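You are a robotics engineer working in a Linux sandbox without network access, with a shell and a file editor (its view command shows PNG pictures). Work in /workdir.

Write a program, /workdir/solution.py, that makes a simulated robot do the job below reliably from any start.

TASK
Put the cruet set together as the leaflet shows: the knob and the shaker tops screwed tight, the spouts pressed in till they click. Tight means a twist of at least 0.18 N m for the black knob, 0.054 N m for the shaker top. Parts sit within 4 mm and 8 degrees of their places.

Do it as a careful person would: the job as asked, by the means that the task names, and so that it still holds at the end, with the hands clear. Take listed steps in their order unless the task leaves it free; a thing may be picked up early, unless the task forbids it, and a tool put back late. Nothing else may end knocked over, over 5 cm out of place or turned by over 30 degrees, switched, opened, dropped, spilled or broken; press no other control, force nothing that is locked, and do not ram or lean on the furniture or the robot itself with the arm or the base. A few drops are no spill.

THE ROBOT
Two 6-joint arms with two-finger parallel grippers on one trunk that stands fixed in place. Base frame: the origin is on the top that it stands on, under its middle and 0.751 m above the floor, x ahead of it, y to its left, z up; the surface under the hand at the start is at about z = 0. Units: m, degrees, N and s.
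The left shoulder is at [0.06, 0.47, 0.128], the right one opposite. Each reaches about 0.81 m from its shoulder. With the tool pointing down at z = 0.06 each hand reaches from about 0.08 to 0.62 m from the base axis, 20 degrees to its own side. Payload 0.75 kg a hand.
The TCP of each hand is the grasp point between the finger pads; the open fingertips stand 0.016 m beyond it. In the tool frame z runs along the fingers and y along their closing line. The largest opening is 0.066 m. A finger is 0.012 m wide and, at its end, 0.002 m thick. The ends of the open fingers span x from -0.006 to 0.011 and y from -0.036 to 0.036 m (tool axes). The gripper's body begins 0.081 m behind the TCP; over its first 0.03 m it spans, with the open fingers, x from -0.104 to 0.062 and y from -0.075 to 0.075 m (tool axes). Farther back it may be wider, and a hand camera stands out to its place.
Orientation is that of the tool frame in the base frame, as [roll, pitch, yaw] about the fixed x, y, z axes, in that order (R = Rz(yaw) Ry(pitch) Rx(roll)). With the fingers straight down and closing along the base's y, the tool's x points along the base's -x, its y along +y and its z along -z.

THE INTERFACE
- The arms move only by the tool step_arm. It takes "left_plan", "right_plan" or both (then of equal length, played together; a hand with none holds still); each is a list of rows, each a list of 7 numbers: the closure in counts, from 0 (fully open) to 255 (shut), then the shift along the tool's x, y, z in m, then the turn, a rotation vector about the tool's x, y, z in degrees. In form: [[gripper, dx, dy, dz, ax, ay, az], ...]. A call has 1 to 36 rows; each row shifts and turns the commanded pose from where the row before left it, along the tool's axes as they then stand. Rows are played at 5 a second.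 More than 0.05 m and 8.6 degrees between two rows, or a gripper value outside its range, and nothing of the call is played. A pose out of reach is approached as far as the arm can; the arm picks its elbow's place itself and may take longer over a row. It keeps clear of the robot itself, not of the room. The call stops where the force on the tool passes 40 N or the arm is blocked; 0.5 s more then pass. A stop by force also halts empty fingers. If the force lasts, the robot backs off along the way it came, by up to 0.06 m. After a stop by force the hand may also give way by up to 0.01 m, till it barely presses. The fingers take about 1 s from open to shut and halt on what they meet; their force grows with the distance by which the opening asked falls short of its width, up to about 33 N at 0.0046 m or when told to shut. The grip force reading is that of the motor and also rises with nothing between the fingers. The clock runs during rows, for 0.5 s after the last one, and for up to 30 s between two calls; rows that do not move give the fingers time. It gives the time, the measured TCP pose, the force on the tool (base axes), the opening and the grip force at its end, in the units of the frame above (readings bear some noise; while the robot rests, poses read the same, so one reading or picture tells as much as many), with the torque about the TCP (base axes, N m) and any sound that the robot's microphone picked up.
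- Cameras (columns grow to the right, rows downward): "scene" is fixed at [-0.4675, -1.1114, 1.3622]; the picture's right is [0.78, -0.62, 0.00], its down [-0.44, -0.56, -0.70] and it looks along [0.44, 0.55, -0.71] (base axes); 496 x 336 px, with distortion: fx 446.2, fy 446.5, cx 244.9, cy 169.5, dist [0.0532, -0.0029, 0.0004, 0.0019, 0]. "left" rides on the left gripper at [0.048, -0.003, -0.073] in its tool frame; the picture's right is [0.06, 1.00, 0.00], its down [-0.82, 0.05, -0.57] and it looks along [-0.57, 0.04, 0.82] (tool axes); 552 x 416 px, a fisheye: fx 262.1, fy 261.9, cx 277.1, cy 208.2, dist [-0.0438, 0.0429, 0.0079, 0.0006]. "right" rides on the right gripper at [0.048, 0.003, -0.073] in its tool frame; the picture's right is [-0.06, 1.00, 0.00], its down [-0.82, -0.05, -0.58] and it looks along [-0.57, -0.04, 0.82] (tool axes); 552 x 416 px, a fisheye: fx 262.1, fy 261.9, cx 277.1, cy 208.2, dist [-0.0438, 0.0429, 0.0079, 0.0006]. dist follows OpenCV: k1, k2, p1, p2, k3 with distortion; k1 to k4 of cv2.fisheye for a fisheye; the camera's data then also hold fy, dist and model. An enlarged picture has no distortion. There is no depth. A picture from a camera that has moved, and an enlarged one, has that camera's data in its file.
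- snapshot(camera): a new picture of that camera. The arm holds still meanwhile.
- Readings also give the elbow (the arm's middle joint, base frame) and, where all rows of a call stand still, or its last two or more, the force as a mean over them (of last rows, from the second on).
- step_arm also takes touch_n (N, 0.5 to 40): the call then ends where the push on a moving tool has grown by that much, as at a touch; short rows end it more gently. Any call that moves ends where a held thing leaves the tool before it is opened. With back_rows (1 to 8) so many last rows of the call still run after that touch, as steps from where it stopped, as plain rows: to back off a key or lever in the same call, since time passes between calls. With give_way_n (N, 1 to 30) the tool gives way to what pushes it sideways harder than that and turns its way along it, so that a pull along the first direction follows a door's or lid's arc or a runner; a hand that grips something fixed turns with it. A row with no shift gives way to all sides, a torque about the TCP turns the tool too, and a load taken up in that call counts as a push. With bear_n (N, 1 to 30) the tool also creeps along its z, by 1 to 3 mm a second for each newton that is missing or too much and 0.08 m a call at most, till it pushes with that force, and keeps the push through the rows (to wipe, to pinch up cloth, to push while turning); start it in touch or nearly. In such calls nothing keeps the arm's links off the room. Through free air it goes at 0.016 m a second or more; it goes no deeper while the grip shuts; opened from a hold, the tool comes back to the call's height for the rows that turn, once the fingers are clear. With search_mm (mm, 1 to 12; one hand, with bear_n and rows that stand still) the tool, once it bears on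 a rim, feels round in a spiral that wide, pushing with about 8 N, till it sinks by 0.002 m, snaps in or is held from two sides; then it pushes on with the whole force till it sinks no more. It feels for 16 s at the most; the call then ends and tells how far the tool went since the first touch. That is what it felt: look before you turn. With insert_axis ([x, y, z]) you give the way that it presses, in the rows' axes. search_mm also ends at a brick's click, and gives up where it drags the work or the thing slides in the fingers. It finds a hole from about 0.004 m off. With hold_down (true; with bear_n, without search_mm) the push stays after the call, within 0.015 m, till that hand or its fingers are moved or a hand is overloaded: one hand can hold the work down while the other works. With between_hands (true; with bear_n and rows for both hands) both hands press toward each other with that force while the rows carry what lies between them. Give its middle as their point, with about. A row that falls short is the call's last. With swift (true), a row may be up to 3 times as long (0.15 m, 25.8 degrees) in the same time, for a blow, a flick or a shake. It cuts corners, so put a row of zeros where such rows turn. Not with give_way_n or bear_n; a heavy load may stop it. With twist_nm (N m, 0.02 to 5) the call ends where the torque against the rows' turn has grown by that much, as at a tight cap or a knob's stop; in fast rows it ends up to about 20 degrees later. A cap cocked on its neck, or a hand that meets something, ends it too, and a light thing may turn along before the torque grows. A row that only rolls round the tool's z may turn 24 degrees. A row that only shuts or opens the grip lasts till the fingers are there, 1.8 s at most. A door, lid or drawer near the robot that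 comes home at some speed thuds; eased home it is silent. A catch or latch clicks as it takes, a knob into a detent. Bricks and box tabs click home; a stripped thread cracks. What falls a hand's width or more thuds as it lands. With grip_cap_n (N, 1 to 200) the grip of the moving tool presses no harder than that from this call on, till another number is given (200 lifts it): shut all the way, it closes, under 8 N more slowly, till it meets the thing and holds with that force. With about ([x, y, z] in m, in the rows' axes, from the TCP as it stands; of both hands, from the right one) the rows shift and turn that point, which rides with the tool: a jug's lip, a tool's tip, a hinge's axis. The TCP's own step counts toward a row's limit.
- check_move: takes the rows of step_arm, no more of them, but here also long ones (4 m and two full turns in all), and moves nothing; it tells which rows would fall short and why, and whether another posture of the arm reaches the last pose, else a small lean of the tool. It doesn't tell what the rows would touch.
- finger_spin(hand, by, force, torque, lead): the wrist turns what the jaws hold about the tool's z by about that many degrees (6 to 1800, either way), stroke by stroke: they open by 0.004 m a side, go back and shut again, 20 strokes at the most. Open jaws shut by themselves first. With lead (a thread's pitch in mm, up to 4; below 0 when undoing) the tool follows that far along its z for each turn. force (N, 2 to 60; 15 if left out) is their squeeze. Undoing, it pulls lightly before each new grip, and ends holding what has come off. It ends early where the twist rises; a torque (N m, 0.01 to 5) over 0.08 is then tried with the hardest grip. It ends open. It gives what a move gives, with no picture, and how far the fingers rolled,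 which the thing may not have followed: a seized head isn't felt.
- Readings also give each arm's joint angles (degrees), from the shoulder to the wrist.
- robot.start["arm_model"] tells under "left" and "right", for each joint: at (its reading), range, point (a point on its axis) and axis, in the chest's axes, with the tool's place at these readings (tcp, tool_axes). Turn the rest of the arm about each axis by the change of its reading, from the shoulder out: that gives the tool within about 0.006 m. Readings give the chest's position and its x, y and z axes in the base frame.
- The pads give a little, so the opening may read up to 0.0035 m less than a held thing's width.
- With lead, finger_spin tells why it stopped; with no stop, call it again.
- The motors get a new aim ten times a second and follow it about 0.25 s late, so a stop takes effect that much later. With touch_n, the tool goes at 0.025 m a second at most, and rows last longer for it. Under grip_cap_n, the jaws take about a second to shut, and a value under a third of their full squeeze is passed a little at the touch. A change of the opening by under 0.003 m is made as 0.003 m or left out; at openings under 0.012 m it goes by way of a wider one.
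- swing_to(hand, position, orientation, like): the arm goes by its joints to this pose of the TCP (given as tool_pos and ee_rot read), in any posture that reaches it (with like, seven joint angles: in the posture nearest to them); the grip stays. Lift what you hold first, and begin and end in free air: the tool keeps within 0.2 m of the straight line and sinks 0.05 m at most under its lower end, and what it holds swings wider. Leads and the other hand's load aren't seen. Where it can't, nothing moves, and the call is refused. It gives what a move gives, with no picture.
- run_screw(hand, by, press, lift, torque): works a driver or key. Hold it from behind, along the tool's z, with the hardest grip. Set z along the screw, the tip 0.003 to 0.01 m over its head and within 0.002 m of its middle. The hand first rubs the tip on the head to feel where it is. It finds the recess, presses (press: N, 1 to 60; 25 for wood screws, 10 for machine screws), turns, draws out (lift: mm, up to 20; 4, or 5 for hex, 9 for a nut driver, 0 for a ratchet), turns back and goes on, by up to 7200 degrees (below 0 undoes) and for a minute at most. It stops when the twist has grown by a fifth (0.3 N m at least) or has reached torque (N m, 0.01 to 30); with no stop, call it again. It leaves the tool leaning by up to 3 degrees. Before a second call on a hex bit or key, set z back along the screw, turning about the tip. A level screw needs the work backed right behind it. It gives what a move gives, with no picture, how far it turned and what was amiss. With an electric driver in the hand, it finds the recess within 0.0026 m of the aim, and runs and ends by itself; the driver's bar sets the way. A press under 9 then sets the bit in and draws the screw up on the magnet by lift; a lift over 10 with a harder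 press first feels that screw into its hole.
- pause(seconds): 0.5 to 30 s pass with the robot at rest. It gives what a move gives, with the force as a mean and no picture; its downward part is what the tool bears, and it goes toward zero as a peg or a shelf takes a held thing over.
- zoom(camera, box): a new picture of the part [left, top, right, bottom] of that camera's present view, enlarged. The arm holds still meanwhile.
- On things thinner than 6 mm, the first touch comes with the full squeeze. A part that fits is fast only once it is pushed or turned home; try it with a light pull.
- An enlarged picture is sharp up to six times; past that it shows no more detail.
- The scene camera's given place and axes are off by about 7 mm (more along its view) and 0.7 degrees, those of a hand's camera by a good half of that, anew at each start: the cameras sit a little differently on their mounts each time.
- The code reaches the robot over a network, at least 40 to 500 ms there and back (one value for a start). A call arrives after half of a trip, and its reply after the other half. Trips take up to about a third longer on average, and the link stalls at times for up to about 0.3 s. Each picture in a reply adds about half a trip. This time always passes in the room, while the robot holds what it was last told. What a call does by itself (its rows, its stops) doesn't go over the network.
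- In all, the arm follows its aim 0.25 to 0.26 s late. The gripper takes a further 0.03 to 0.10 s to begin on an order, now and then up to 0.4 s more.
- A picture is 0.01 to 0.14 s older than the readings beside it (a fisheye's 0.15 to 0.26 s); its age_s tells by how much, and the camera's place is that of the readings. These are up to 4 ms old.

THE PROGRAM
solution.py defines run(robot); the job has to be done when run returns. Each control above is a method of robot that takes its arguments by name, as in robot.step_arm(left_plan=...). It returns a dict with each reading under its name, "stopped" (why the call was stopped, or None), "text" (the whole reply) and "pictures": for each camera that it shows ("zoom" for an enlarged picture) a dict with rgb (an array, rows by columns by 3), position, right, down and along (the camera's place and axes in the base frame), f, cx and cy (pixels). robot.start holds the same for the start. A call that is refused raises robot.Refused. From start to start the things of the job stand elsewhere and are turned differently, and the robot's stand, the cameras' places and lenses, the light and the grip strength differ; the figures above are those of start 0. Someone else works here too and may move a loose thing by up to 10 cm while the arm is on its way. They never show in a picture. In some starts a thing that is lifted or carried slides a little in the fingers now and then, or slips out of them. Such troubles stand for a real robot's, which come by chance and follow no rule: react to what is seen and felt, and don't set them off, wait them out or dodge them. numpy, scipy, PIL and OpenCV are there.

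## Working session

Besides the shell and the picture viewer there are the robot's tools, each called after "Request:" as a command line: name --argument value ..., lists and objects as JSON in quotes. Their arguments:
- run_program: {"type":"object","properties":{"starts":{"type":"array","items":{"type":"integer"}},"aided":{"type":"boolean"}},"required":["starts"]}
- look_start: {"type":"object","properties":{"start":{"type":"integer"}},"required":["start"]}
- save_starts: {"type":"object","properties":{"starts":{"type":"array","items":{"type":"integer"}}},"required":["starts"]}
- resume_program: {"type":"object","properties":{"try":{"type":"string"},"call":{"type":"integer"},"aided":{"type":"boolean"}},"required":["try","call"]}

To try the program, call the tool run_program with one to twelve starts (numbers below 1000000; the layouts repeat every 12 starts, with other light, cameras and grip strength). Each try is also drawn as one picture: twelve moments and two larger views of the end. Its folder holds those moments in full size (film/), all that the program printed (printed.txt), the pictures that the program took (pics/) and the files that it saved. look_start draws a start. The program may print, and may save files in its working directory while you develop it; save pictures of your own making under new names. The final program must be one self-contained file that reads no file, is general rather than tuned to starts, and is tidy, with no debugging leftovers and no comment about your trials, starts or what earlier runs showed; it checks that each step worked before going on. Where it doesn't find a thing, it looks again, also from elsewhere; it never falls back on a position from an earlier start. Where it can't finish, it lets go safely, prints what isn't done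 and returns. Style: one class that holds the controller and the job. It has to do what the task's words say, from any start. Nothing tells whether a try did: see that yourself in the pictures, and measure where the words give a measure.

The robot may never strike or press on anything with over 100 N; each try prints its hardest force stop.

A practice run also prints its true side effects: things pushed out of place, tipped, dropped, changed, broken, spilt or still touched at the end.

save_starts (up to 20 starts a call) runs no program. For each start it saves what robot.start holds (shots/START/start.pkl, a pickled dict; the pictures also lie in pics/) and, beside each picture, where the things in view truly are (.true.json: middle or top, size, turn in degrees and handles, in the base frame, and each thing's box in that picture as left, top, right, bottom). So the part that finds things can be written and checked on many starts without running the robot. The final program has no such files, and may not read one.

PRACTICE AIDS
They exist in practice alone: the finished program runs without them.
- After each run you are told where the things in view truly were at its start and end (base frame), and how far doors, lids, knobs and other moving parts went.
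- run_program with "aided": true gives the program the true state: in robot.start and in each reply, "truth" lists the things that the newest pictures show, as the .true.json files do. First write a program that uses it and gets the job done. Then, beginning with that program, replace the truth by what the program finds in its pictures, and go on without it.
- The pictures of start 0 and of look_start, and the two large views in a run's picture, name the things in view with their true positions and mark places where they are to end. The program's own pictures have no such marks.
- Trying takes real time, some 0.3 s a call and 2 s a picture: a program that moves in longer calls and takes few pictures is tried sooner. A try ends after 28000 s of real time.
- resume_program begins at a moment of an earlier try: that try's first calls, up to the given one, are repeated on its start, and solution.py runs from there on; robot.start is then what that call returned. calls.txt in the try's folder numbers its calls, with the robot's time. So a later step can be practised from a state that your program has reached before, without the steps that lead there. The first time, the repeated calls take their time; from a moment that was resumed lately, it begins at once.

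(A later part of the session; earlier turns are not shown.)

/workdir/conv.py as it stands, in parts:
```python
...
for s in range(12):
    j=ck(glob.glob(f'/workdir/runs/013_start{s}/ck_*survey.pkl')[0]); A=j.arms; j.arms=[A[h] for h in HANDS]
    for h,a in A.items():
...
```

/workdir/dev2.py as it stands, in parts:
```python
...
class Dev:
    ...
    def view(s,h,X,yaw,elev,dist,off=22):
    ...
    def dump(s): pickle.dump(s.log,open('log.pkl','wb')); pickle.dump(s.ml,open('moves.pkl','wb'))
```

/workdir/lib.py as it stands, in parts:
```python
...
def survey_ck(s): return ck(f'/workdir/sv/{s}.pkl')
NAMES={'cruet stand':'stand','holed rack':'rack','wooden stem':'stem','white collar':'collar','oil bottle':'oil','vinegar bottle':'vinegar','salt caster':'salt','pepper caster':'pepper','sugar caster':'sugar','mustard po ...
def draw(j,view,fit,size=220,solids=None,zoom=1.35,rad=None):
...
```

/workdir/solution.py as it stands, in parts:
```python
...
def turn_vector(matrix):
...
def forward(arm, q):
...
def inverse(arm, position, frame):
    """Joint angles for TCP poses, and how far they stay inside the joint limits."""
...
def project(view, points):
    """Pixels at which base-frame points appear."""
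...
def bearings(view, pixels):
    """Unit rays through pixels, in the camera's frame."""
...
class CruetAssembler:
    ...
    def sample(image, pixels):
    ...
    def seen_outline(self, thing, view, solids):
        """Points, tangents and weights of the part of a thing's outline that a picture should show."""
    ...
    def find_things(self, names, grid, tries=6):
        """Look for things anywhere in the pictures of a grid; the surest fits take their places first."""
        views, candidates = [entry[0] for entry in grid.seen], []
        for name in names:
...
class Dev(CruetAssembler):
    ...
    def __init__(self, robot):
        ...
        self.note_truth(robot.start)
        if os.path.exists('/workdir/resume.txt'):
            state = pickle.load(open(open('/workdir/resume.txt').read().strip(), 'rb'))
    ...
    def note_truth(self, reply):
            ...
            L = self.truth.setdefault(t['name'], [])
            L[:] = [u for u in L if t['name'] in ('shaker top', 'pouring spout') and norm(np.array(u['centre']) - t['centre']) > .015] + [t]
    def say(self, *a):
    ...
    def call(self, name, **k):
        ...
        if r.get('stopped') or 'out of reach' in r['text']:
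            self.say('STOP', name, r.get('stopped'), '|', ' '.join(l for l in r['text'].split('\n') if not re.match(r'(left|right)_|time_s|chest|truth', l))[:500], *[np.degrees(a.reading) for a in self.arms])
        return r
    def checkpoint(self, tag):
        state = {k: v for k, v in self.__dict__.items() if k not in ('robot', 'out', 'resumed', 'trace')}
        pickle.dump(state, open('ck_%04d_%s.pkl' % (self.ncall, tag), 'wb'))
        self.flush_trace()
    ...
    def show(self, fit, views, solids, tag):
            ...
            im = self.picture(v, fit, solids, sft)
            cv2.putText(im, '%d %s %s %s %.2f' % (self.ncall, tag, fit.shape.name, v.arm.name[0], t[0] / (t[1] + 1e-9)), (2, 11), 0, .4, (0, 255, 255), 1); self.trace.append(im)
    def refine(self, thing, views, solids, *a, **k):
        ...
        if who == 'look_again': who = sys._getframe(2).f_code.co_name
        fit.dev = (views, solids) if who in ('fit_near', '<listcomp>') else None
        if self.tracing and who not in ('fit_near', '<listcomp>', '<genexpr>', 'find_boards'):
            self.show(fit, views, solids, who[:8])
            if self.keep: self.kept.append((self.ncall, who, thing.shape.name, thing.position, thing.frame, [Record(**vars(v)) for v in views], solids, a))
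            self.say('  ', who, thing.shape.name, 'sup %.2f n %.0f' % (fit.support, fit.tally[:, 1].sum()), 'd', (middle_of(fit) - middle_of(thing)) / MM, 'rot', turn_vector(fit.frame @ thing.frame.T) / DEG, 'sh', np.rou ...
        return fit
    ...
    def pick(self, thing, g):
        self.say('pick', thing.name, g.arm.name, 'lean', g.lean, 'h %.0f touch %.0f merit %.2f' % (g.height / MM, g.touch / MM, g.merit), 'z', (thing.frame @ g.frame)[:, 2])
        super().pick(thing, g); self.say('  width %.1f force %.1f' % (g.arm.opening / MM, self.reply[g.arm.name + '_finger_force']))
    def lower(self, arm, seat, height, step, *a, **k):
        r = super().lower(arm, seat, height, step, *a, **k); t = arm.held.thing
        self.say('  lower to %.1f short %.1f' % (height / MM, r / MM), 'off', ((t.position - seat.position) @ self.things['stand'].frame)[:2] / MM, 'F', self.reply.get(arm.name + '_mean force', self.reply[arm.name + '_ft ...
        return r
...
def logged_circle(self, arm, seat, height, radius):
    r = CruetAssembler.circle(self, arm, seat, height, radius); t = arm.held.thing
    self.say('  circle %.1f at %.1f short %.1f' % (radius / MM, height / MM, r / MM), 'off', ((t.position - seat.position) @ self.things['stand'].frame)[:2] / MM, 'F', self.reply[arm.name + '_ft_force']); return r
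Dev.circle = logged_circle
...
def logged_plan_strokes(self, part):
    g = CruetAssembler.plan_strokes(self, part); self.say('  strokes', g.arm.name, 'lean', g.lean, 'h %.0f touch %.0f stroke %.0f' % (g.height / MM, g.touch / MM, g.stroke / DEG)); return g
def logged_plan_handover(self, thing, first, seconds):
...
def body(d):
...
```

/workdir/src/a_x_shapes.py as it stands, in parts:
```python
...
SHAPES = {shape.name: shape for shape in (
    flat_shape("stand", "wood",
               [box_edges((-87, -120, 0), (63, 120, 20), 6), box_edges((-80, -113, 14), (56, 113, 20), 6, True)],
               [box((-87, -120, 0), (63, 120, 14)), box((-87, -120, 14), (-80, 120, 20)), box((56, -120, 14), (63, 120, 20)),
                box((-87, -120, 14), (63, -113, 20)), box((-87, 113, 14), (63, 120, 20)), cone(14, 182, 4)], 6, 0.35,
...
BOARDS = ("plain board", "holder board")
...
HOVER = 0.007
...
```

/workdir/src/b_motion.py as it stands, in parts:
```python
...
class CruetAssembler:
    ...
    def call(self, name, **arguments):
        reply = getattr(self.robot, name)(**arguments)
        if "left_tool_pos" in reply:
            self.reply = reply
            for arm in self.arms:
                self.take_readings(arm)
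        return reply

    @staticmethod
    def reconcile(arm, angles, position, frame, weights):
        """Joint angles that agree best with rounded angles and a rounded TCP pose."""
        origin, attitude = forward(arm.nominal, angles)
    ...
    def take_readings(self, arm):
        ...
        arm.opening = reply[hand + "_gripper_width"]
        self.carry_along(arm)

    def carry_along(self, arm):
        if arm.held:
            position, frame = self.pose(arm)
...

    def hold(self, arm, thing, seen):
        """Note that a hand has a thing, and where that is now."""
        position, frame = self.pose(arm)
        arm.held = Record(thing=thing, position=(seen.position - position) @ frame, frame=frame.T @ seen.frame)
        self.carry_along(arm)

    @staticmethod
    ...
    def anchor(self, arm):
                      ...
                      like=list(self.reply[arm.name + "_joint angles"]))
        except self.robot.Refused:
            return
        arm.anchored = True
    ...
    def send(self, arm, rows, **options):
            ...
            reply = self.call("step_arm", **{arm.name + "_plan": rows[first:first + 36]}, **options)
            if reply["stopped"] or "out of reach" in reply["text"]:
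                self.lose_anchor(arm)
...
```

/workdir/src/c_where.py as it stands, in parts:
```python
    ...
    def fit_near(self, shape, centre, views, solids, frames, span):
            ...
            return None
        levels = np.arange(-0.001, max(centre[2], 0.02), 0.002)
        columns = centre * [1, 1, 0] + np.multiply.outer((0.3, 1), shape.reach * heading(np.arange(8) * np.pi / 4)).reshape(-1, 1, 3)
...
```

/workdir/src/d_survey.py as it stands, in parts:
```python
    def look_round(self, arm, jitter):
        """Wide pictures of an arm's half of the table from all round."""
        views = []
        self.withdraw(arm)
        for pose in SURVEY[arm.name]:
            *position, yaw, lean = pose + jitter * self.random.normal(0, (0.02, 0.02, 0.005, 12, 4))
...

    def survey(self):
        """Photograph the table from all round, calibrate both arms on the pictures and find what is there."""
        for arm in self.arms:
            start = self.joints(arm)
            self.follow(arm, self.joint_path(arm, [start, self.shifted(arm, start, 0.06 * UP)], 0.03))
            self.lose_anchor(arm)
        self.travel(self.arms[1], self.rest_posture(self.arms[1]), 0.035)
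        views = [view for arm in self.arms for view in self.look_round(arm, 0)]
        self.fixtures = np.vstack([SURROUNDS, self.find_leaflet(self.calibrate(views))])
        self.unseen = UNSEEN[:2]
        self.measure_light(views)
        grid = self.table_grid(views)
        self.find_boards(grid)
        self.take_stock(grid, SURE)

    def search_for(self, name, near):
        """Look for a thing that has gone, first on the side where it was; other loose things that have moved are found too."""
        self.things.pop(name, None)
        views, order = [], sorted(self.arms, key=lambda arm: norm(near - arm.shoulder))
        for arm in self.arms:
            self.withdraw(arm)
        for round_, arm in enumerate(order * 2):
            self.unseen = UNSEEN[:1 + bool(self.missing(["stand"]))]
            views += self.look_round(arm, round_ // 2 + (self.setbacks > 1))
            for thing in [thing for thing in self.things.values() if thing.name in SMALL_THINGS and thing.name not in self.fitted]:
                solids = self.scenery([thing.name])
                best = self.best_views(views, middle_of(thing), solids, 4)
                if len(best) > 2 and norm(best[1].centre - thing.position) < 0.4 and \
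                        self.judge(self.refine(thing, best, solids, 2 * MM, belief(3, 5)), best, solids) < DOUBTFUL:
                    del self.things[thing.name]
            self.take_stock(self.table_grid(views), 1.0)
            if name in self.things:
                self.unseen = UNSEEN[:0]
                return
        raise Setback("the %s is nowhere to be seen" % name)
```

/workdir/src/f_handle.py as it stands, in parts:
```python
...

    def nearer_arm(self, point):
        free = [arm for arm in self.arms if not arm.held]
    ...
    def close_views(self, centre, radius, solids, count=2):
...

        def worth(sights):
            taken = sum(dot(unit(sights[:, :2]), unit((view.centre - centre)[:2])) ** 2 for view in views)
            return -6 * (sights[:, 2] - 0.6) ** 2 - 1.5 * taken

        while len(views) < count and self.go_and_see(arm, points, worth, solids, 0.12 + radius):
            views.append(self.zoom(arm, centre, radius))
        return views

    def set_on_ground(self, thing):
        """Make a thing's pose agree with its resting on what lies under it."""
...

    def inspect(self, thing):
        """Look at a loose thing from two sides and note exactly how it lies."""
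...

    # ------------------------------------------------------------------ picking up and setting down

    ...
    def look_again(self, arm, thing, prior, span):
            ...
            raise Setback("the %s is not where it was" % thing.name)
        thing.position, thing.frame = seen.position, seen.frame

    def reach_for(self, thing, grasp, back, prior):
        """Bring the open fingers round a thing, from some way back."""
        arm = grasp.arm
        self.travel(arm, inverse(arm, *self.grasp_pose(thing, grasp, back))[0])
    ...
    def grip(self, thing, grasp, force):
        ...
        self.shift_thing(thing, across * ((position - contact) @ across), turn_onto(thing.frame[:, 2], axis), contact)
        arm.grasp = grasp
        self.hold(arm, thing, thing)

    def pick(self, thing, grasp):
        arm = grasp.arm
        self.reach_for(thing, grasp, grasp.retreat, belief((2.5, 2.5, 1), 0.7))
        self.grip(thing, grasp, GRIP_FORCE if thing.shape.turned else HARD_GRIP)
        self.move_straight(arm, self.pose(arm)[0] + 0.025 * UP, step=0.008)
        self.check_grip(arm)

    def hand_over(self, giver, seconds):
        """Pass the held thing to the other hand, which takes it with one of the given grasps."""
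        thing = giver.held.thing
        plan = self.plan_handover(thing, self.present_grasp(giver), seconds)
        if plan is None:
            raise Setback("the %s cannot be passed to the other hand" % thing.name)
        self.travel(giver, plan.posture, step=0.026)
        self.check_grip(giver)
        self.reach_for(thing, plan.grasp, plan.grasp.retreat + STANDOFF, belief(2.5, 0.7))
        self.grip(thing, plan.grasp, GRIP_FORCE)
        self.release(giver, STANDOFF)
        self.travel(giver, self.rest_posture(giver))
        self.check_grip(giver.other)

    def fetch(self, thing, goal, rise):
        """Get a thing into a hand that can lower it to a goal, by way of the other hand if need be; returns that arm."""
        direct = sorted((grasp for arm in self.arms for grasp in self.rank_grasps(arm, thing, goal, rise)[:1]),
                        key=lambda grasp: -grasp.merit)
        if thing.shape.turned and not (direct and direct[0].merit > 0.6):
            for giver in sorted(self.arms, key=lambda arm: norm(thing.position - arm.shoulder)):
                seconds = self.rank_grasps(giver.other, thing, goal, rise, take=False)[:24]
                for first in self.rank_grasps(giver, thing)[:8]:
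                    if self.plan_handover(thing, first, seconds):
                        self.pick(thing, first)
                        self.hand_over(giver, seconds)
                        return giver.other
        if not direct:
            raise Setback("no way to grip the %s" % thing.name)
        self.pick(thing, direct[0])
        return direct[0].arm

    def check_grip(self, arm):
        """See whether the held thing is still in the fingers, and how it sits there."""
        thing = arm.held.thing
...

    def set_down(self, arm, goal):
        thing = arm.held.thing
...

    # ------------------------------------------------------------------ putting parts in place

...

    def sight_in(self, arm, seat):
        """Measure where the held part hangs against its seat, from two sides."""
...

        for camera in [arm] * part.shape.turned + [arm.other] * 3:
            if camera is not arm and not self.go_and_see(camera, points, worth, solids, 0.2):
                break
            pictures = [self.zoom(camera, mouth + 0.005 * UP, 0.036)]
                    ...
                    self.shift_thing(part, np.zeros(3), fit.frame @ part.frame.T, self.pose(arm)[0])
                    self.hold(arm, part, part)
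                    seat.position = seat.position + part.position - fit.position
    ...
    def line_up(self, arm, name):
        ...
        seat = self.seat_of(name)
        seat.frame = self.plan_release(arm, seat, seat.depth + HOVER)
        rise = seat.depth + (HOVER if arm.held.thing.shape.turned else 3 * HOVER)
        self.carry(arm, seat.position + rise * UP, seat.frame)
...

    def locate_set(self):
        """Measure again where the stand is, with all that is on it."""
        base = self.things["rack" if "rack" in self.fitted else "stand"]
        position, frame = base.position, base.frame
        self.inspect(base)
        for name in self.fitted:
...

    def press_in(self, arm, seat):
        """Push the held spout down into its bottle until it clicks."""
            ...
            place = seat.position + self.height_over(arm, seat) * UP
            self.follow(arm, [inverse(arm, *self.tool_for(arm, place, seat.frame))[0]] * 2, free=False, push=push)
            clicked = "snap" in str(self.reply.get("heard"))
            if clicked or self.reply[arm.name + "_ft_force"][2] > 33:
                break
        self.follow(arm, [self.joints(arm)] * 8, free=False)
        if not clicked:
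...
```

```bash
cd /workdir && python3 - <<'E'
p='src/d_survey.py'; s=open(p).read()
a=s.index("    def survey(self):")
s=s[:a]+'''    def survey(self):
        """Photograph the table from all round, calibrate both arms on the pictures and find what is there."""
        for arm in self.arms:
            start = self.joints(arm)
            self.follow(arm, self.joint_path(arm, [start, self.shifted(arm, start, 0.06 * UP)], 0.03))
            self.lose_anchor(arm)
        self.travel(self.arms[1], self.rest_posture(self.arms[1]), 0.035)
        views = [view for arm in self.arms for view in self.look_round(arm, 0)]
        self.fixtures = np.vstack([SURROUNDS, self.find_leaflet(self.calibrate(views))])
        self.unseen = UNSEEN[:2]
        self.measure_light(views)
        grid = self.table_grid(views)
        self.find_boards(grid)
        self.take_stock(grid, SURE)
        self.search_for(self.missing(), self.arms[::-1])

    def forget_moved(self, views):
        """Strike off the loose things that new pictures no longer show where they were."""
        for name in [name for name in SMALL_THINGS if name in self.things and name not in self.fitted]:
            thing, solids = self.things[name], self.scenery([name])
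            best = self.best_views(views, middle_of(thing), solids, 4)
            if len(best) > 2 and norm(best[1].centre - thing.position) < 0.4:
                if self.judge(self.refine(thing, best, solids, 2 * MM, belief(3, 5)), best, solids) < 2 * DOUBTFUL:
                    del self.things[name]

    def search_for(self, names, arms):
        """Look round with one arm after the other until the things are found; both keep high meanwhile."""
        views = []
        for arm in arms:
            if self.missing(names):
                self.withdraw(arm.other)
                self.withdraw(arm)
                self.unseen = UNSEEN[:1 + bool(self.missing(["stand"]))]
                views += self.look_round(arm, 1)
                self.forget_moved(views)
                self.take_stock(self.table_grid(views), 1.0)
        self.unseen = UNSEEN[:0]
'''
s=s.replace('''        views = []
        self.withdraw(arm)
        for pose in SURVEY''','''        views = []
        for pose in SURVEY''')
open(p,'w').write(s)

p='src/f_handle.py'; s=open(p).read()
a=s.index("    def nearer_arm"); b=s.index("    def set_on_ground")
s=s[:a]+'''    def nearest_first(self, point):
        return sorted(self.arms, key=lambda arm: norm(point - arm.shoulder))

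    def close_view(self, centre, radius, solids, worth):
        """An enlarged picture of a place from the direction of most worth, in a list that is empty if there is none."""
        points = centre + 0.5 * min(radius, 0.03) * np.vstack([heading(np.arange(5) * 0.4 * np.pi), UP])
        for arm in self.nearest_first(centre):
            if not arm.held and self.go_and_see(arm, points, worth, solids, 0.12 + radius):
                return [self.zoom(arm, centre, radius)]
        return []

    @staticmethod
    def from_a_new_side(views, centre, rise):
        """The worth of lines of sight: best at the given rise and square to those of the pictures so far."""
        sides = [unit((view.centre - centre)[:2]) for view in views]
        return lambda sights: -6 * (sights[:, 2] - rise) ** 2 - 2 * sum(dot(unit(sights[:, :2]), side) ** 2 for side in sides)

'''+s[b:]
a=s.index("    def inspect(self"); b=s.index("    # ------------------------------------------------------------------ picking up")
s=s[:a]+'''    def turn_over(self, thing):
        self.shift_thing(thing, np.zeros(3), turn(np.pi * thing.frame[:, 0]), middle_of(thing))

    def inspect(self, thing):
        """Look at a thing from two sides or more and note exactly how it lies; tells whether it is there."""
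        shape, centre, solids, views = thing.shape, middle_of(thing), self.scenery([thing.name]), []
        frames = LOOSE_ATTITUDES if shape.turned else turn_about(2, np.arange(-12, 13, 2) * DEG) @ thing.frame
        radius, reversible = shape.reach + 0.012, shape.name in ("stem", "collar")
        for _ in range(2):
            views += self.close_view(centre, radius, solids, self.from_a_new_side(views, centre, 0.6))
        fit = self.fit_near(shape, centre, views, solids, frames, 0.011)
        if fit is None or fit.merit < 0.6 * CLOSE_MERIT:
            return False
        if fit.merit < SURE or shape.turned and not reversible and fit.lead < 0.04:
            end = unit(fit.frame[:, 2] * np.sign(fit.frame[2, 2] + 0.5) + 0.7 * UP)
            views += self.close_view(middle_of(fit), radius, solids, lambda sights: 4 * sights @ end)
            fit = self.fit_near(shape, middle_of(fit), views, solids, frames, 0.008)
        if fit is None or fit.merit < CLOSE_MERIT:
            return False
        thing.position, thing.frame = fit.position, fit.frame
        if reversible and thing.frame[2, 2] < 0:
            self.turn_over(thing)
        if shape.turned:
            thing.frame = frame_along(thing.frame[:, 2])
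        self.set_on_ground(thing)
        return True

    def locate(self, name):
        """A loose thing with its present pose; it is searched for if it is not where it was."""
        thing, arms = self.things.get(name), self.arms
        if thing and not self.inspect(thing):
            arms = self.nearest_first(self.things.pop(name).position)
        self.search_for([name], arms)
        if name not in self.things:
            raise Setback("the %s is nowhere to be seen" % name)
        return self.things[name]

    def locate_set(self):
        """Measure again where the stand is, with all that is on it."""
        base = self.things["rack" if "rack" in self.fitted else "stand"]
        position, frame = base.position, base.frame
        if not self.inspect(base):
            parts = {name: self.things.pop(name) for name in {"stand", *self.fitted}}
            try:
                base = self.locate(base.name)
            finally:
                self.things.update({**parts, base.name: base})
        for name in {"stand", *self.fitted} - {base.name}:
            self.shift_thing(self.things[name], base.position - position, base.frame @ frame.T, position)

'''+s[b:]
s=s.replace('''        thing.position, thing.frame = seen.position, seen.frame

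    def reach_for''','''        thing.position, thing.frame = seen.position, seen.frame
        if holder := self.holder_of(thing):
            self.hold(holder, thing)

    def reach_for''')
s=s.replace("self.hold(arm, thing, thing)\n\n    @staticmethod\n    def tool_for","\n    @staticmethod\n    def tool_for").replace("0.004)\n        \n","0.004)\n\n")
s=s.replace("self.hold(arm, thing, thing)","self.hold(arm, thing)").replace("self.hold(arm, part, part)","self.hold(arm, part)")
a=s.index("    def pick(self"); b=s.index("    def check_grip")
s=s[:a]+'''    def pick(self, thing, grasp):
        """Take a thing and lift it clear."""
        arm = grasp.arm
        self.reach_for(thing, grasp, grasp.retreat, belief((2.5, 2.5, 1), 0.7))
        self.grip(thing, grasp, GRIP_FORCE if thing.shape.turned else HARD_GRIP)
        self.lift_out(arm, 0.025)
        self.check_grip(arm)

    def lift_out(self, arm, least):
        """Raise the held thing straight up, by so much at least and right out of its seat if it is in there."""
        thing = arm.held.thing
        if thing.name in STEPS and STEPS[thing.name].carrier in ("stand", *self.fitted):
            seat = self.seat_of(thing.name)
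            if norm((thing.position - seat.position)[:2]) < 0.012:
                least = max(least, seat.depth + 2 * HOVER - self.height_over(arm, seat))
        if least > 0:
            self.move_straight(arm, self.pose(arm)[0] + least * UP, step=0.007, free=False)

    def hand_over(self, giver, seconds):
        """Pass the held thing to the other hand, which takes it with one of the given grasps; tells whether one fits."""
        thing = giver.held.thing
        plan = self.plan_handover(thing, self.present_grasp(giver), seconds)
        if plan is None:
            return False
        self.travel(giver, plan.posture, step=0.026)
        self.check_grip(giver)
        self.reach_for(thing, plan.grasp, plan.grasp.retreat + STANDOFF, belief(2.5, 0.7))
        self.grip(thing, plan.grasp, GRIP_FORCE)
        self.release(giver, STANDOFF)
        self.travel(giver, self.rest_posture(giver))
        self.check_grip(giver.other)
        return True

    def first_grasp(self, thing, goal, rise):
        """The best grasp that serves for taking a thing to a goal, else one from which the other hand can take it over."""
        def best(*purpose):
            grasps = [grasp for arm in self.arms for grasp in self.rank_grasps(arm, thing, *purpose)[:8]]
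            return sorted(grasps, key=lambda grasp: -grasp.merit)

        choices = best(goal, rise)[:1]
        if thing.shape.turned and not (choices and choices[0].merit > 0.6):
            firsts = best()
            seconds = {arm.name: self.rank_grasps(arm.other, thing, goal, rise, take=False)[:24] for arm in self.arms}
            for first in firsts:
                if self.plan_handover(thing, first, seconds[first.arm.name]):
                    return first
            choices += firsts
        if not choices:
            raise Setback("there is no way to grip the %s" % thing.name)
        return choices[0]

    def fetch(self, thing, goal, rise):
        """Get a thing into a hand that can lower it to a goal, passing it between the hands if need be; returns that arm."""
        if not self.holder_of(thing):
            self.pick(thing, self.first_grasp(thing, goal, rise))
        for _ in range(4):
            arm = self.holder_of(thing)
            if self.plan_release(arm, goal, rise) is not None:
                return arm
            if not (thing.shape.turned and (self.hand_over(arm, self.rank_grasps(arm.other, thing, goal, rise, take=False)[:24])
                                            or self.hand_over(arm, self.rank_grasps(arm.other, thing, take=False)[:60]))):
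                break
        self.park(self.holder_of(thing))
        raise Setback("the %s cannot be put in place as it was held" % thing.name)

'''+s[b:]
a=s.index("    def set_down"); b=s.index("    # ------------------------------------------------------------------ putting parts")
s=s[:a]+'''    def set_down(self, arm, position, frame):
        thing = arm.held.thing
        self.carry(arm, position + 0.012 * UP, frame)
        self.move_straight(arm, *self.tool_for(arm, position - MM * UP, frame), 0.003, free=False)
        self.release(arm)
        thing.position, thing.frame = np.r_[thing.position[:2], position[2]], turn_onto(thing.frame[:, 2], frame[:, 2]) @ thing.frame

    def park(self, arm):
        """Set the held thing down on a free patch of a board, upright if the grasp allows."""
        thing, shape = arm.held.thing, arm.held.thing.shape
        solids = self.scenery([thing.name])
        spots = np.vstack([self.things[name].position + self.random.uniform((-0.1, -0.085, 0.01), (0.1, 0.085, 0.01), (60, 3))
                           @ self.things[name].frame.T for name in BOARDS])
        room = distance_to(solids[solids[:, 2] > 0.008], spots + 0.01 * UP, 0.1) - 0.15 * norm(spots - arm.shoulder)
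        for lying, spot in itertools.product((False, True)[:1 + shape.turned], spots[np.argsort(-room)[:12]]):
            frame = frame_along(heading(self.random.uniform(0, 2 * np.pi))) if lying else turn_about(2, self.random.uniform(0, 2 * np.pi))
            position = spot - frame @ shape.middle * [1, 1, 0] - UP * (shape.hull @ frame[2]).min()
            frame = self.plan_release(arm, Record(position=position, frame=frame), 0.02)
            if frame is not None and self.overlap(Record(shape=shape, position=position + 0.006 * UP, frame=frame), solids) < -0.004:
                return self.set_down(arm, position, frame)
        raise Setback("there is no room to set the %s down" % thing.name)

'''+s[b:]
a=s.index("    def locate_set(self):\n        \"\"\"Measure again where the stand is, with all that is on it.\"\"\"\n        base = self.things[\"rack\" if \"rack\" in self.fitted else \"stand\"]\n        position, frame = base.position, base.frame\n        self.inspect(base)"); b=s.index("    def press_in")
s=s[:a]+s[b:]
s=s.replace('''
        def worth(sights):
            taken = sum(dot(unit(sights[:, :2]), unit((view.centre - mouth)[:2])) ** 2 for view in views)
            return -6 * (sights[:, 2] - (0.3 if part.shape.turned else 0.0)) ** 2 - 3 * taken

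        for camera in [arm] * part.shape.turned + [arm.other] * 3:
''','''        for camera in [arm] * part.shape.turned + [arm.other] * 3:
            worth = self.from_a_new_side(views, mouth, 0.3 * part.shape.turned)
''')
s=s.replace("self.follow(arm, [self.joints(arm)] * 8, free=False)","self.follow(arm, [self.joints(arm)], free=False)")
s=s.replace("self.tool_for(arm, place, seat.frame))[0]] * 2, free=False, push=push)","self.tool_for(arm, place, seat.frame))[0]], free=False, push=push)")
open(p,'w').write(s)

p='src/b_motion.py'; s=open(p).read()
s=s.replace('''    def hold(self, arm, thing, seen):
        """Note that a hand has a thing, and where that is now."""
        position, frame = self.pose(arm)
        arm.held = Record(thing=thing, position=(seen.position - position) @ frame, frame=frame.T @ seen.frame)
        self.carry_along(arm)
''','''    def hold(self, arm, thing):
        """Note that a hand has a thing, and how that sits in it now."""
        position, frame = self.pose(arm)
        arm.held = Record(thing=thing, position=(thing.position - position) @ frame, frame=frame.T @ thing.frame)
''')
s=s.replace('''        self.carry_along(arm)

    def carry_along(self, arm):
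        if arm.held:''','''        if arm.held:''')
open(p,'w').write(s)
E
grep -n "carry_along" src/*.py; sed -n '/def check_grip/,/def release/p' src/f_handle.py
```

```text
    def check_grip(self, arm):
        """See whether the held thing is still in the fingers, and how it sits there."""
        thing = arm.held.thing
        if arm.opening < arm.grasp.width - 5 * MM:
            raise Setback("the %s has slipped out of the fingers" % thing.name)
        self.look_again(arm, thing, belief((1.2, 0.6, 1.2), (0.6, 1.2, 0.6), self.pose(arm)[1]), 0.004)

    @staticmethod
    def tool_for(arm, position, frame):
        """The TCP pose that puts the held thing at a pose."""
        attitude = frame @ arm.held.frame.T
        return position - attitude @ arm.held.position, attitude

    def release(self, arm, standoff=0.0):
```

```bash
cd /workdir && python3 - <<'E'
p='src/c_where.py'; s=open(p).read()
s=s.replace("levels = np.arange(-0.001, max(centre[2], 0.02), 0.002)","levels = np.arange(-0.001, max(centre[2] * shape.turned, 0.025), 0.002)")
open(p,'w').write(s)
p='src/f_handle.py'; s=open(p).read()
a=s.index("    def check_grip"); b=s.index("    @staticmethod\n    def tool_for")
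s=s[:a]+'''    @staticmethod
    def has_load(arm):
        return arm.held and arm.opening > max(arm.grasp.width - 5 * MM, 2 * MM)

    def check_grip(self, arm):
        """See whether the held thing is still in the fingers, and how it sits there."""
        thing, tool = arm.held.thing, self.pose(arm)[1]
        view = self.zoom(arm, middle_of(thing), thing.shape.reach + 0.012)
        if not self.has_load(arm):
            raise Setback("the %s has slipped out of the fingers" % thing.name)
        view.slack, solids = scatter(0.35), self.scenery([thing.name])
        fit = self.refine(thing, [view], solids, 1.5 * MM, belief((1.5, 0.6, 1.5), (0.6, 1.5, 0.6), tool), 0.004)
        if fit.support < 0.68:
            frames = turn(np.outer(np.arange(-36, 37, 3) * DEG, tool[:, 1])) @ thing.frame
            for guess in self.search(thing.shape, middle_of(thing), [view], frames, 0.014, solids, (-1, 1)):
                guess.position -= tool[:, 1] * ((middle_of(guess) - middle_of(thing)) @ tool[:, 1])
                slid = self.refine(guess, [view], solids, 2 * MM, belief((5, 0.6, 5), (0.6, 5, 0.6), tool), 0.003)
                fit = slid if slid.support > fit.support + 0.06 else fit
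        if fit.support < 0.3:
            raise Setback("the %s does not sit well in the fingers" % thing.name)
        thing.position, thing.frame = fit.position, fit.frame
        self.hold(arm, thing)

'''+s[b:]
s=s.replace('''        seat.frame = self.plan_release(arm, seat, seat.depth + HOVER)
        rise =''','''        seat.frame = self.plan_release(arm, seat, seat.depth + HOVER)
        rise =''')
open(p,'w').write(s)
E
cat > src/h_job.py <<'E'

    # ------------------------------------------------------------------ the job

    def work_place(self, stand):
        """The roomiest pose near the work place for the stand, and the loose things that are in the way there."""
        poses = [Record(shape=stand.shape, position=WORK_PLACE + np.array([x, y, 0]) * MM, frame=np.eye(3))
                 for x, y in itertools.product(range(-10, 21, 10), range(-30, 31, 6))]
        around = self.scenery(["stand"])[1:]
        best = min(poses, key=lambda pose: max(self.overlap(pose, around), -0.012) + 0.1 * norm(pose.position - WORK_PLACE))
        solids = placed_solids(stand.shape.solids, best.position, best.frame)
        return best, [name for name in SMALL_THINGS if name in self.things and self.overlap(self.things[name], solids) > -0.006]

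    def place_stand(self):
        """Bring the stand to the work place, with its front toward the robot."""
        for arm in self.arms:
            if arm.held and arm.held.thing.name != "stand":
                self.park(arm)
        stand = self.things.get("stand")
        if not self.holder_of(stand):
            stand = self.locate("stand")
            if self.at_work_place(stand):
                return
        goal, in_the_way = self.work_place(stand)
        for name in in_the_way * (not self.holder_of(stand)):
            thing = self.locate(name)
            self.pick(thing, self.first_grasp(thing))
            self.park(self.holder_of(thing))
        arm = self.fetch(stand, goal, 0.02)
        self.set_down(arm, goal.position, goal.frame)
        if not self.at_work_place(self.locate("stand")):
            raise Setback("the stand is not at the work place")

    @staticmethod
    def at_work_place(stand, slack=1):
        return np.all(abs(stand.position - WORK_PLACE) < slack * np.array([0.025, 0.035, 0.01])) and stand.frame[0, 0] > np.cos(slack * 8 * DEG)

    def misfit(self, name, pose):
        """How high a part stands over its seat, or infinity if it is not upright in it."""
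        seat = self.seat_of(name)
        offset = (pose.position - seat.position) @ seat.frame
        upright = angle_between(pose.frame[:, 2], seat.frame[:, 2]) < 8 * DEG and norm(offset[:2]) < 0.004
        return offset[2] if upright else np.inf

    def seen_height(self, name, camera):
        """Measure from the side how high a part stands over its seat."""
        seat, part, views = self.seat_of(name), self.things[name], []
        guess = Record(shape=part.shape, position=seat.position, frame=seat.frame)
        top, mouth = seat.position + part.shape.height * UP, seat.position + min(seat.depth, part.shape.height) * UP
        points, solids = np.linspace(mouth + 0.002 * UP, top + 0.002 * UP, 6), self.scenery([name, seat.carrier.name, "stand"])
        for look in range(3):
            if look and not self.go_and_see(camera, points, self.from_a_new_side(views, top, 0.3), solids, 0.2):
                break
            if self.unblocked(self.preview(camera, self.joints(camera)), points, solids).mean() > 0.8:
                pictures = [self.zoom(camera, (mouth + top) / 2, max(norm(top - mouth) / 2 + 0.015, part.shape.reach, 0.036))]
                views += self.register(pictures, seat.carrier)
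            if views:
                fit = self.refine(guess, views, self.scenery([name]), 1.2 * MM, belief((1, 1, 8), 2), 0.012)
                height = self.misfit(name, fit)
                if fit.support > 0.45 and (height < SEATED or len(views) > 1):
                    return height
        return np.inf

    def fit_part(self, name):
        """Put a part in its place and make it fast."""
        part, thread = self.things.get(name), THREADS.get(shape_of(name).name)
        if self.setbacks or name in RECHECK_BEFORE:
            self.locate_set()
        height, free_turn = np.inf, 0.0
        if not self.holder_of(part):
            part = self.locate(name)
            height = self.misfit(name, part)
        if height > (thread.start + SEATED if thread and self.setbacks < 3 else SEATED):
            seat = self.seat_of(name)
            arm = self.fetch(part, seat, seat.depth + HOVER)
            seat = self.line_up(arm, name)
            if thread:
                free_turn = thread.free_turn - self.start_thread(arm, seat)
            else:
                self.feed(arm, seat, 0)
                if part.shape.name == "spout":
                    self.press_in(arm, seat)
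                self.release(arm)
        if thread:
            self.screw_tight(part, free_turn)
        seat = self.seat_of(name)
        if self.seen_height(name, max(self.arms, key=lambda arm: norm(self.pose(arm)[0] - seat.position))) > SEATED:
            raise Setback("the %s does not sit in its place" % name)
        part.position, part.frame = seat.position, seat.frame
        self.fitted.append(name)

    def recover(self):
        """After a setback: let go of what is not held well, and bring both hands up into free air."""
        self.call("pause", seconds=1)
        for arm in self.arms:
            if arm.closure == 255 and not self.has_load(arm):
                if arm.held:
                    arm.held.thing.position[2] = 0.01
                arm.held = None
                self.set_opening(arm, max(arm.opening + 2 * RELEASE_PLAY, arm.grasp.width))
        if all(arm.held for arm in self.arms):
            self.release(self.arms[0], STANDOFF)
        for arm in sorted(self.arms, key=lambda arm: bool(arm.held)):
            try:
                if arm.held:
                    self.lift_out(arm, 0)
                self.withdraw(arm)
            except Setback:
                continue

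    def persist(self, task, *arguments):
        """Do a step, and try again from what is seen then if it goes wrong."""
        for self.setbacks in range(ATTEMPTS):
            try:
                if self.setbacks:
                    self.recover()
                return task(*arguments)
            except Setback as setback:
                print("Setback:", setback)
        raise Setback("too many setbacks")

    def clear_hands(self):
        self.recover()
        for arm in self.arms:
            if arm.held:
                self.park(arm)
                self.withdraw(arm)
        for arm in self.arms:
            self.travel(arm, self.rest_posture(arm))

    def assemble(self):
        try:
            self.survey()
            self.persist(self.place_stand)
            for name in STEPS:
                self.persist(self.fit_part, name)
        except Setback as setback:
            print("Giving up (%s). Not in place: %s." % (setback, ", ".join(name for name in STEPS if name not in self.fitted)))
        try:
            self.persist(self.clear_hands)
        except Setback:
            print("The hands could not be brought clear.")
E
cat > src/z_run.py <<'E'


def run(robot):
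    CruetAssembler(robot).assemble()
E
python3 - <<'E'
p='/workdir/src/a_x_shapes.py'; s=open(p).read()
s+='''SEATED = 0.003
# The steps before which the set may have shifted, since it has been pressed on or twisted.
RECHECK_BEFORE = ("stem", "oil", "salt", "top 2", "top 3", "pot")
'''
open(p,'w').write(s)
p='/workdir/src/f_handle.py'; s=open(p).read()
s=s.replace("def first_grasp(self, thing, goal, rise):","def first_grasp(self, thing, goal=None, rise=0.0):")
s=s.replace("if thing.shape.turned and not (choices and choices[0].merit > 0.6):","if goal and thing.shape.turned and not (choices and choices[0].merit > 0.6):")
s=s.replace('''        arm = grasp.arm
        self.set_opening(arm, 0, grip_cap_n=force)''','''        arm = grasp.arm
        arm.grasp = grasp
        self.set_opening(arm, 0, grip_cap_n=force)''').replace('''        arm.grasp = grasp
        self.hold(arm, thing)''','''        self.hold(arm, thing)''')
open(p,'w').write(s)
E
```

```text
(no output)
```

```bash
cd /workdir && python3 - <<'E'
p='src/f_handle.py'; s=open(p).read()
a=s.index("    def press_in")
s=s[:a]+'''    def press_in(self, part):
        """Push a spout down into its bottle until it clicks or cannot be pushed harder; tells whether it clicked."""
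        if not self.holder_of(part):
            grasp = self.first_grasp(part)
            self.reach_for(part, grasp, grasp.retreat, belief(2, 1))
            self.grip(part, grasp, GRIP_FORCE)
        arm = self.holder_of(part)
        position, frame = self.pose(arm)
        for push in range(6, 40, 3):
            position[2] = self.pose(arm)[0][2]
            self.follow(arm, [inverse(arm, position, frame)[0]], free=False, push=push)
            clicked = "snap" in str(self.reply.get("heard"))
            if clicked or self.reply[arm.name + "_ft_force"][2] > 33:
                break
        self.follow(arm, [self.joints(arm)], free=False)
        return clicked
'''
open(p,'w').write(s)

p='src/h_job.py'; s=open(p).read()
a=s.index("    def fit_part"); b=s.index("    def recover")
s=s[:a]+'''    def fit_part(self, name):
        """Put a part in its place, unless it is there already, and make it fast."""
        part, kind = self.things.get(name), shape_of(name).name
        height, free_turn, tolerance = np.inf, 0.0, SEATED
        self.locate_set()
        if not self.holder_of(part):
            part = self.locate(name)
            height = self.misfit(name, part)
        if height > (STARTED if kind in (*THREADS, "spout") and self.setbacks < 3 else SEATED):
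            seat = self.seat_of(name)
            arm = self.fetch(part, seat, seat.depth + HOVER)
            seat = self.line_up(arm, name)
            if kind in THREADS:
                free_turn = THREADS[kind].free_turn - self.start_thread(arm, seat)
            else:
                self.feed(arm, seat, 0)
        if kind in THREADS:
            self.screw_tight(part, free_turn)
        elif kind == "spout" and not self.press_in(part):
            tolerance = 1.3 * MM
        if arm := self.holder_of(part):
            self.release(arm)
        if self.seen_height(name) > tolerance:
            raise Setback("the %s does not sit in its place" % name)
        seat = self.seat_of(name)
        part.position, part.frame = seat.position, seat.frame
        self.fitted.append(name)

'''+s[b:]
s=s.replace('''    def seen_height(self, name, camera):''','''    def seen_height(self, name):''')
s=s.replace('''        guess = Record(shape=part.shape, position=seat.position, frame=seat.frame)
''','''        camera = max(self.arms, key=lambda arm: norm(self.pose(arm)[0] - seat.position))
        guess = Record(shape=part.shape, position=seat.position, frame=seat.frame)
''')
s=s.replace("self.register(pictures, seat.carrier)",'self.register(pictures, self.things["collar"] if name == "knob" else seat.carrier)')
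s=s.replace('self.at_work_place(self.locate("stand"))','self.at_work_place(self.locate("stand"), 1.5)')
s=s.replace('''                if arm.held:
                    self.lift_out(arm, 0)
                self.withdraw(arm)''','''                if arm.held:
                    self.lift_out(arm, 0)
                else:
                    self.back_off(arm)
                self.withdraw(arm)''')
s=s.replace('''    def recover(self):''','''    def back_off(self, arm):
        """Draw an empty hand back along its fingers, if that gains room."""
        position, frame = self.pose(arm)
        path = self.straight_path(arm, position - 0.05 * frame[:, 2], frame, 0.008)
        gaps = self.clearance(arm, np.vstack([self.joints(arm), path]), self.moving_balls(arm), self.obstacles(arm))
        if gaps[-1] > gaps[0] + MM and gaps.min() > min(gaps[0], 0) - 2 * MM:
            self.follow(arm, path, free=False)

    def recover(self):''')
s=s.replace('''        for self.setbacks in range(ATTEMPTS):
            try:
                if self.setbacks:
                    self.recover()
                return task(*arguments)
            except Setback as setback:
                print("Setback:", setback)
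        raise Setback("too many setbacks")
''','''        for attempt in range(ATTEMPTS):
            self.setbacks = attempt
            try:
                if attempt:
                    self.recover()
                return task(*arguments)
            except Setback as setback:
                self.report(setback)
        raise Setback("too many setbacks")

    @staticmethod
    def report(setback):
        print("Setback:", setback)
''')
s=s.replace('''            for name in STEPS:
                self.persist(self.fit_part, name)
''','''            for name in self.to_do():
                self.persist(self.fit_part, name)
''').replace('", ".join(name for name in STEPS if name not in self.fitted)','", ".join(self.to_do())')
s=s.replace('''    def assemble(self):''','''    def to_do(self):
        return [name for name in STEPS if name not in self.fitted]

    def assemble(self):''')
open(p,'w').write(s)

p='src/a_x_shapes.py'; s=open(p).read()
a=s.index("SEATED = 0.003")
s=s[:a]+'''# Heights over its seat up to which a part counts as home, or as started on its thread or in its bottle.
SEATED, STARTED = 0.003, 0.0095
'''
open(p,'w').write(s)

p='src/b_motion.py'; s=open(p).read()
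s=s.replace('''        reply = getattr(self.robot, name)(**arguments)
''','''        try:
            reply = getattr(self.robot, name)(**arguments)
        except self.robot.Refused as refusal:
            raise Setback("%s was refused: %s" % (name, refusal)) from None
''').replace("        except self.robot.Refused:\n            return","        except Setback:\n            return")
open(p,'w').write(s)
E
cat > dev.py <<'E'


# ---- development harness (not part of the final program)
import re, os, sys, pickle, json, time, traceback, copy
np.set_printoptions(precision=1, suppress=True, linewidth=190)
cv2.setNumThreads(1)
NAMES={'cruet stand':'stand','holed rack':'rack','wooden stem':'stem','white collar':'collar','oil bottle':'oil','vinegar bottle':'vinegar','salt caster':'salt','pepper caster':'pepper','sugar caster':'sugar','mustard pot':'pot','blue liner':'liner','mustard lid':'lid','mustard dipper':'dipper','black knob':'knob','pouring spout':'spout','shaker top':'top'}
def short_text(r): return ' '.join(l for l in r['text'].split('\n') if not re.match(r'(left|right)_|time_s|chest|truth', l))[:300]
class Dev(CruetAssembler):
    def __init__(self, robot):
        self.ncall = 0; self.truth = {}; self.trace = []; self.page = 0; self.out = open('out.txt', 'w'); self.events = []
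        self.note_truth(robot.start); self.resumed = os.path.exists('/workdir/resume.txt') and robot.start['time_s'] > 1
        if self.resumed:
            self.__dict__.update(pickle.load(open(open('/workdir/resume.txt').read().strip(), 'rb'))); self.robot = robot; self.page = 0
            self.__dict__.pop('views', None); self.__dict__.setdefault('setbacks', 0); self.__dict__.setdefault('unseen', UNSEEN[:0])
            if isinstance(self.fixtures, list): self.fixtures = np.vstack(self.fixtures + [SURROUNDS])
            for t in self.things.values(): t.shape = SHAPES[t.shape.name]
        else:
            super().__init__(robot)
    def note_truth(self, reply):
        seen = {}
        for t in reply.get('truth') or []: seen.setdefault(NAMES.get(t['name'], t['name']), []).append(t)
        for n, L in seen.items():
            old = [u for u in self.truth.get(n, []) if n in ('top', 'spout') and all(norm(np.array(u['centre']) - t['centre']) > .02 for t in L)]
            self.truth[n] = (L + old)[:{'top': 3, 'spout': 2}.get(n, 1) + 2 * (n in ('top', 'spout'))]
    def true_off(self, thing):
        L = self.truth.get(thing.shape.name)
        if not L: return ''
        t = min(L, key=lambda t: norm(middle_of(thing) - t['centre'])); return 'TRUE %s tilt %s' % ((t['centre'] - middle_of(thing)) / MM, t.get('tilt'))
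    def true_seat(self, name):
        if 'stand' not in self.truth or shape_of(name).name not in self.truth: return ''
        s = self.truth['stand'][0]; F = turn_about(2, (s['yaw'] + 90) * DEG); p = np.array(s['centre']) - F @ SHAPES['stand'].middle; n = name
        while n != 'stand': p = p + F @ STEPS[n].place; n = STEPS[n].carrier
        p = p + F @ shape_of(name).middle; t = min(self.truth[shape_of(name).name], key=lambda t: norm(p - t['centre']))
        return '%s %s t%s' % (name, np.round((t['centre'] - p) / MM).astype(int).tolist(), t.get('tilt'))
    def say(self, *a):
        print('[%d %.0fs c%.0f]' % (self.ncall, self.reply['time_s'], time.process_time()), *a, file=self.out, flush=True)
    def call(self, name, **k):
        self.ncall += 1
        r = super().call(name, **k); self.note_truth(r)
        if r.get('heard'): self.say('SOUND', r['heard'])
        if r.get('stopped') or 'out of reach' in r['text']:
            self.say('STOP', name, sys._getframe(3).f_code.co_name, sys._getframe(4).f_code.co_name, r.get('stopped'), '|', short_text(r), *[self.pose(a)[0] / MM for a in self.arms])
        return r
    def checkpoint(self, tag):
        state = {k: v for k, v in self.__dict__.items() if k not in ('robot', 'out', 'resumed', 'trace', 'events')}
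        state['reply'] = {k: v for k, v in self.reply.items() if k != 'pictures'}
        pickle.dump(state, open('ck_%04d_%s.pkl' % (self.ncall, tag.replace(' ', '')), 'wb')); self.flush_trace()
    def picture(self, view, fit, solids, shift=0, size=240):
        sh = fit.shape; c = middle_of(fit); rad = sh.reach * 1.3 + .008
        if view.dist is None:
            rays = bearings(view, np.array([[276., 276], [276, 0], [0, 276], [276, 552], [552, 276]])) @ view.frame.T; r2 = np.tan(angle_between(rays[1:], rays[0]).mean()) * norm(c - view.centre)
            if r2 < rad: c = view.centre + rays[0] * norm(c - view.centre); rad = r2
        ax = frame_along(c - view.centre); m = np.linspace(-rad, rad, size); P = c - m[None, :, None] * ax[:, 0] - m[:, None, None] * ax[:, 1]
        im = (255 * (self.sample(view.rgb, project(view, P))[:, :, ::-1] / 255.) ** .7).astype(np.uint8).copy()
        p = self.seen_outline(fit, view, solids)[0] + shift
        l = (p - view.centre) @ ax; uv = -l[:, :2] / l[:, 2:] * norm(c - view.centre) / rad * (size - 1) / 2 + (size - 1) / 2
        for q in uv: cv2.circle(im, tuple(np.round(q * 16).astype(int).tolist()), 14, (255, 0, 255), -1, cv2.LINE_AA, 4)
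        return im
    def show(self, fit, views, solids, tag, last=9):
        for v, (sft, _), t in list(zip(views, fit.shifts, fit.tally))[-last:]:
            im = self.picture(v, fit, solids, sft)
            cv2.putText(im, '%d %s %s %s %.2f' % (self.ncall, tag, fit.shape.name, v.arm.name[0], t[0] / (t[1] + 1e-9)), (2, 11), 0, .4, (0, 255, 255), 1)
            os.makedirs('tr', exist_ok=True); cv2.imwrite('tr/%04d_%04d_%s.jpg' % (self.ncall, self.page, tag), im, [1, 88]); self.page += 1
    def flush_trace(self): pass
    def refine(self, thing, views, solids, *a, **k):
        fit = super().refine(thing, views, solids, *a, **k); who = sys._getframe(1).f_code.co_name
        if who == 'look_again': who = sys._getframe(2).f_code.co_name
        if who in ('fit_near', '<listcomp>'): self.last_fit = (views, solids)
        elif who not in ('<genexpr>', 'find_boards', 'forget_moved'):
            self.show(fit, views, solids, who[:8], 2 if who == 'sight_in' else 9)
            self.say('  ', who, thing.shape.name, 'sup %.2f n %.0f' % (fit.support, fit.tally[:, 1].sum()), 'd', (middle_of(fit) - middle_of(thing)) / MM, 'rot', turn_vector(fit.frame @ thing.frame.T) / DEG, 'sh', norm(np.array([u[0] for u in fit.shifts])) / MM, 'sd', np.sqrt(np.diag(fit.spread))[:3] / MM)
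        return fit
    def fit_near(self, shape, centre, *a, **k):
        fit = super().fit_near(shape, centre, *a, **k); who = sys._getframe(1).f_code.co_name
        if fit is not None:
            views, solids = self.__dict__.pop('last_fit')
            if who != 'candidates':
                self.show(fit, views, solids, who[:8])
                self.say('  ', who, shape.name, 'merit %.2f lead %.2f sup %.2f' % (fit.merit, getattr(fit, 'lead', 0), fit.support), 'd', (middle_of(fit) - centre) / MM, 'tilt %.0f' % (angle_between(fit.frame[:, 2], UP) / DEG), self.true_off(fit))
        elif who != 'candidates': self.say('  ', who, shape.name, 'NO VIEWS')
        return fit
    def take_stock(self, grid, sure):
        known = set(self.things); super().take_stock(grid, sure)
        self.say('STOCK missing', self.missing(), ', '.join('%s %.0f' % (n, 100 * t.merit) for n, t in self.things.items() if n not in known))
        for n, t in self.things.items():
            if n not in known and self.truth.get(t.shape.name) and min(norm(middle_of(t) - u['centre']) for u in self.truth[t.shape.name]) > .012: self.say('WRONG', n, middle_of(t) / MM, self.true_off(t))
    def calibrate(self, views):
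        marks = super().calibrate(views); self.say('errors', *[a.errors[:6] / DEG for a in self.arms], len(marks))
        if os.path.exists('/workdir/keep_views'): pickle.dump({**{k: v for k, v in self.__dict__.items() if k not in ('robot', 'out', 'reply')}, 'views': views, 'marks': marks}, open('survey.pkl', 'wb'))
        return marks
    def search_for(self, names, arms):
        if self.missing(names): self.say('SEARCH', names)
        super().search_for(names, arms)
    def survey(self):
        if not self.resumed: super().survey(); self.checkpoint('survey')
    def place_stand(self):
        if not self.fitted: self.say('===== stand'); super().place_stand(); self.checkpoint('stand')
    def fit_part(self, name):
        self.say('=====', name, self.setbacks); super().fit_part(name); self.say('DONE', name, self.true_seat(name)); self.checkpoint(name)
        if name == globals().get('LAST'): raise KeyboardInterrupt
    def report(self, setback):
        self.say('SETBACK', setback, '@', '>'.join(f.name for f in traceback.extract_tb(setback.__traceback__)[2:])); self.checkpoint('setback'); super().report(setback)
    def pick(self, thing, g):
        self.say('pick', thing.name, g.arm.name, 'lean', g.lean, 'h %.0f touch %.0f merit %.2f' % (g.height / MM, g.touch / MM, g.merit), 'at', thing.position / MM, 'z', (thing.frame @ g.frame)[:, 2] * 10)
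        super().pick(thing, g); self.say('  width %.1f force %.1f' % (g.arm.opening / MM, self.reply[g.arm.name + '_finger_force']))
    def lower(self, arm, seat, height, step):
        r = super().lower(arm, seat, height, step); t = arm.held.thing
        self.say('  lower to %.1f short %.1f' % (height / MM, r / MM), 'off', (t.position - seat.position)[:2] / MM, 'F', self.reply[arm.name + '_ft_force']); return r
    def circle(self, arm, seat, height, radius):
        r = super().circle(arm, seat, height, radius); t = arm.held.thing
        self.say('  circle %.1f at %.1f short %.1f' % (radius / MM, height / MM, r / MM), 'off', (t.position - seat.position)[:2] / MM, 'F', self.reply[arm.name + '_ft_force']); return r
    def steer(self, arm, position, frame, *a, **k):
        n = self.ncall; super().steer(arm, position, frame, *a, **k); self.say('  steer', self.ncall - n, (self.pose(arm)[0] - position) / MM)
    def swing(self, stroke, angle, push=0.0):
        r = super().swing(stroke, angle, push)
        if push: self.events.append(int(round(r * 100)))
        elif stroke.arm.held: self.say('  stroke %.0f' % (angle / DEG), self.events, 'off', (stroke.arm.held.thing.position - stroke.axis) / MM); self.events = []
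        return r
    def plan_strokes(self, part):
        g = super().plan_strokes(part); self.say('  strokes', g.arm.name, 'lean', g.lean, 'h %.0f touch %.0f stroke %.0f' % (g.height / MM, g.touch / MM, g.stroke / DEG)); return g
    def plan_handover(self, thing, first, seconds):
        p = super().plan_handover(thing, first, seconds)
        self.say('  handover', first.arm.name, first.lean, 'h %.0f' % (first.height / MM), '->', p and (p.grasp.lean, round(p.grasp.height / MM), forward(first.arm, p.posture)[0] / MM)); return p
    def seen_height(self, name):
        r = super().seen_height(name); self.say('  seen height %.1f' % (r / MM)); return r
    def press_in(self, part):
        z = part.position[2]; r = super().press_in(part); self.say('  pressed', r, 'sank %.1f' % ((z - part.position[2]) / MM)); return r
    def park(self, arm):
        self.say('PARK', arm.held.thing.name); super().park(arm)
    def film(self, arm, centre, radius, tag=''):
        v = self.zoom(arm, centre, radius); cv2.imwrite('film_%04d_%s.jpg' % (self.ncall, tag), v.rgb[:, :, ::-1]); return v
def harness(body):
    def run(robot):
        d = Dev(robot)
        try: body(d)
        except KeyboardInterrupt: pass
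        except Exception: d.say('CRASH', traceback.format_exc()[-900:])
        d.say('END fitted', len(d.fitted), '; '.join(d.true_seat(n) for n in d.fitted)); d.checkpoint('end')
    return run
E
echo "" > xl.py; cat > xf.py <<'E'
run = harness(Dev.assemble)
E
cat > mk.sh <<'E'
#!/bin/bash
# mk.sh [experiment.py] [checkpoint]
cd /workdir; cat src/[a-y]*.py dev.py $1 > solution.py
if [ -n "$2" ]; then realpath $2 > resume.txt; else rm -f resume.txt; fi
python3 -m py_compile solution.py
E
cat > tr.py <<'E'
# tr.py run first last [cols]: montage of trace pictures -> v/t.jpg
import sys,glob,cv2,numpy as np
r=glob.glob(f'/workdir/runs/{sys.argv[1]}')[0]; a,b=int(sys.argv[2]),int(sys.argv[3]); n=int(sys.argv[4]) if len(sys.argv)>4 else 6
ims=[cv2.imread(f) for f in sorted(glob.glob(r+'/tr/*.jpg')) if a<=int(f.split('/')[-1][:4])<=b][:24]; ims+=[0*ims[0]]*(-len(ims)%n)
cv2.imwrite('/workdir/v/t.jpg',np.vstack([np.hstack(ims[i:i+n]) for i in range(0,len(ims),n)]))
E
./mk.sh xf.py runs/037_start0/ck_0882_top3_done.pkl; python3 -c "import pyflakes" 2>&1
```

```text
Traceback (most recent call last):
  File "<string>", line 1, in <module>
    import pyflakes
ModuleNotFoundError: No module named 'pyflakes'
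```

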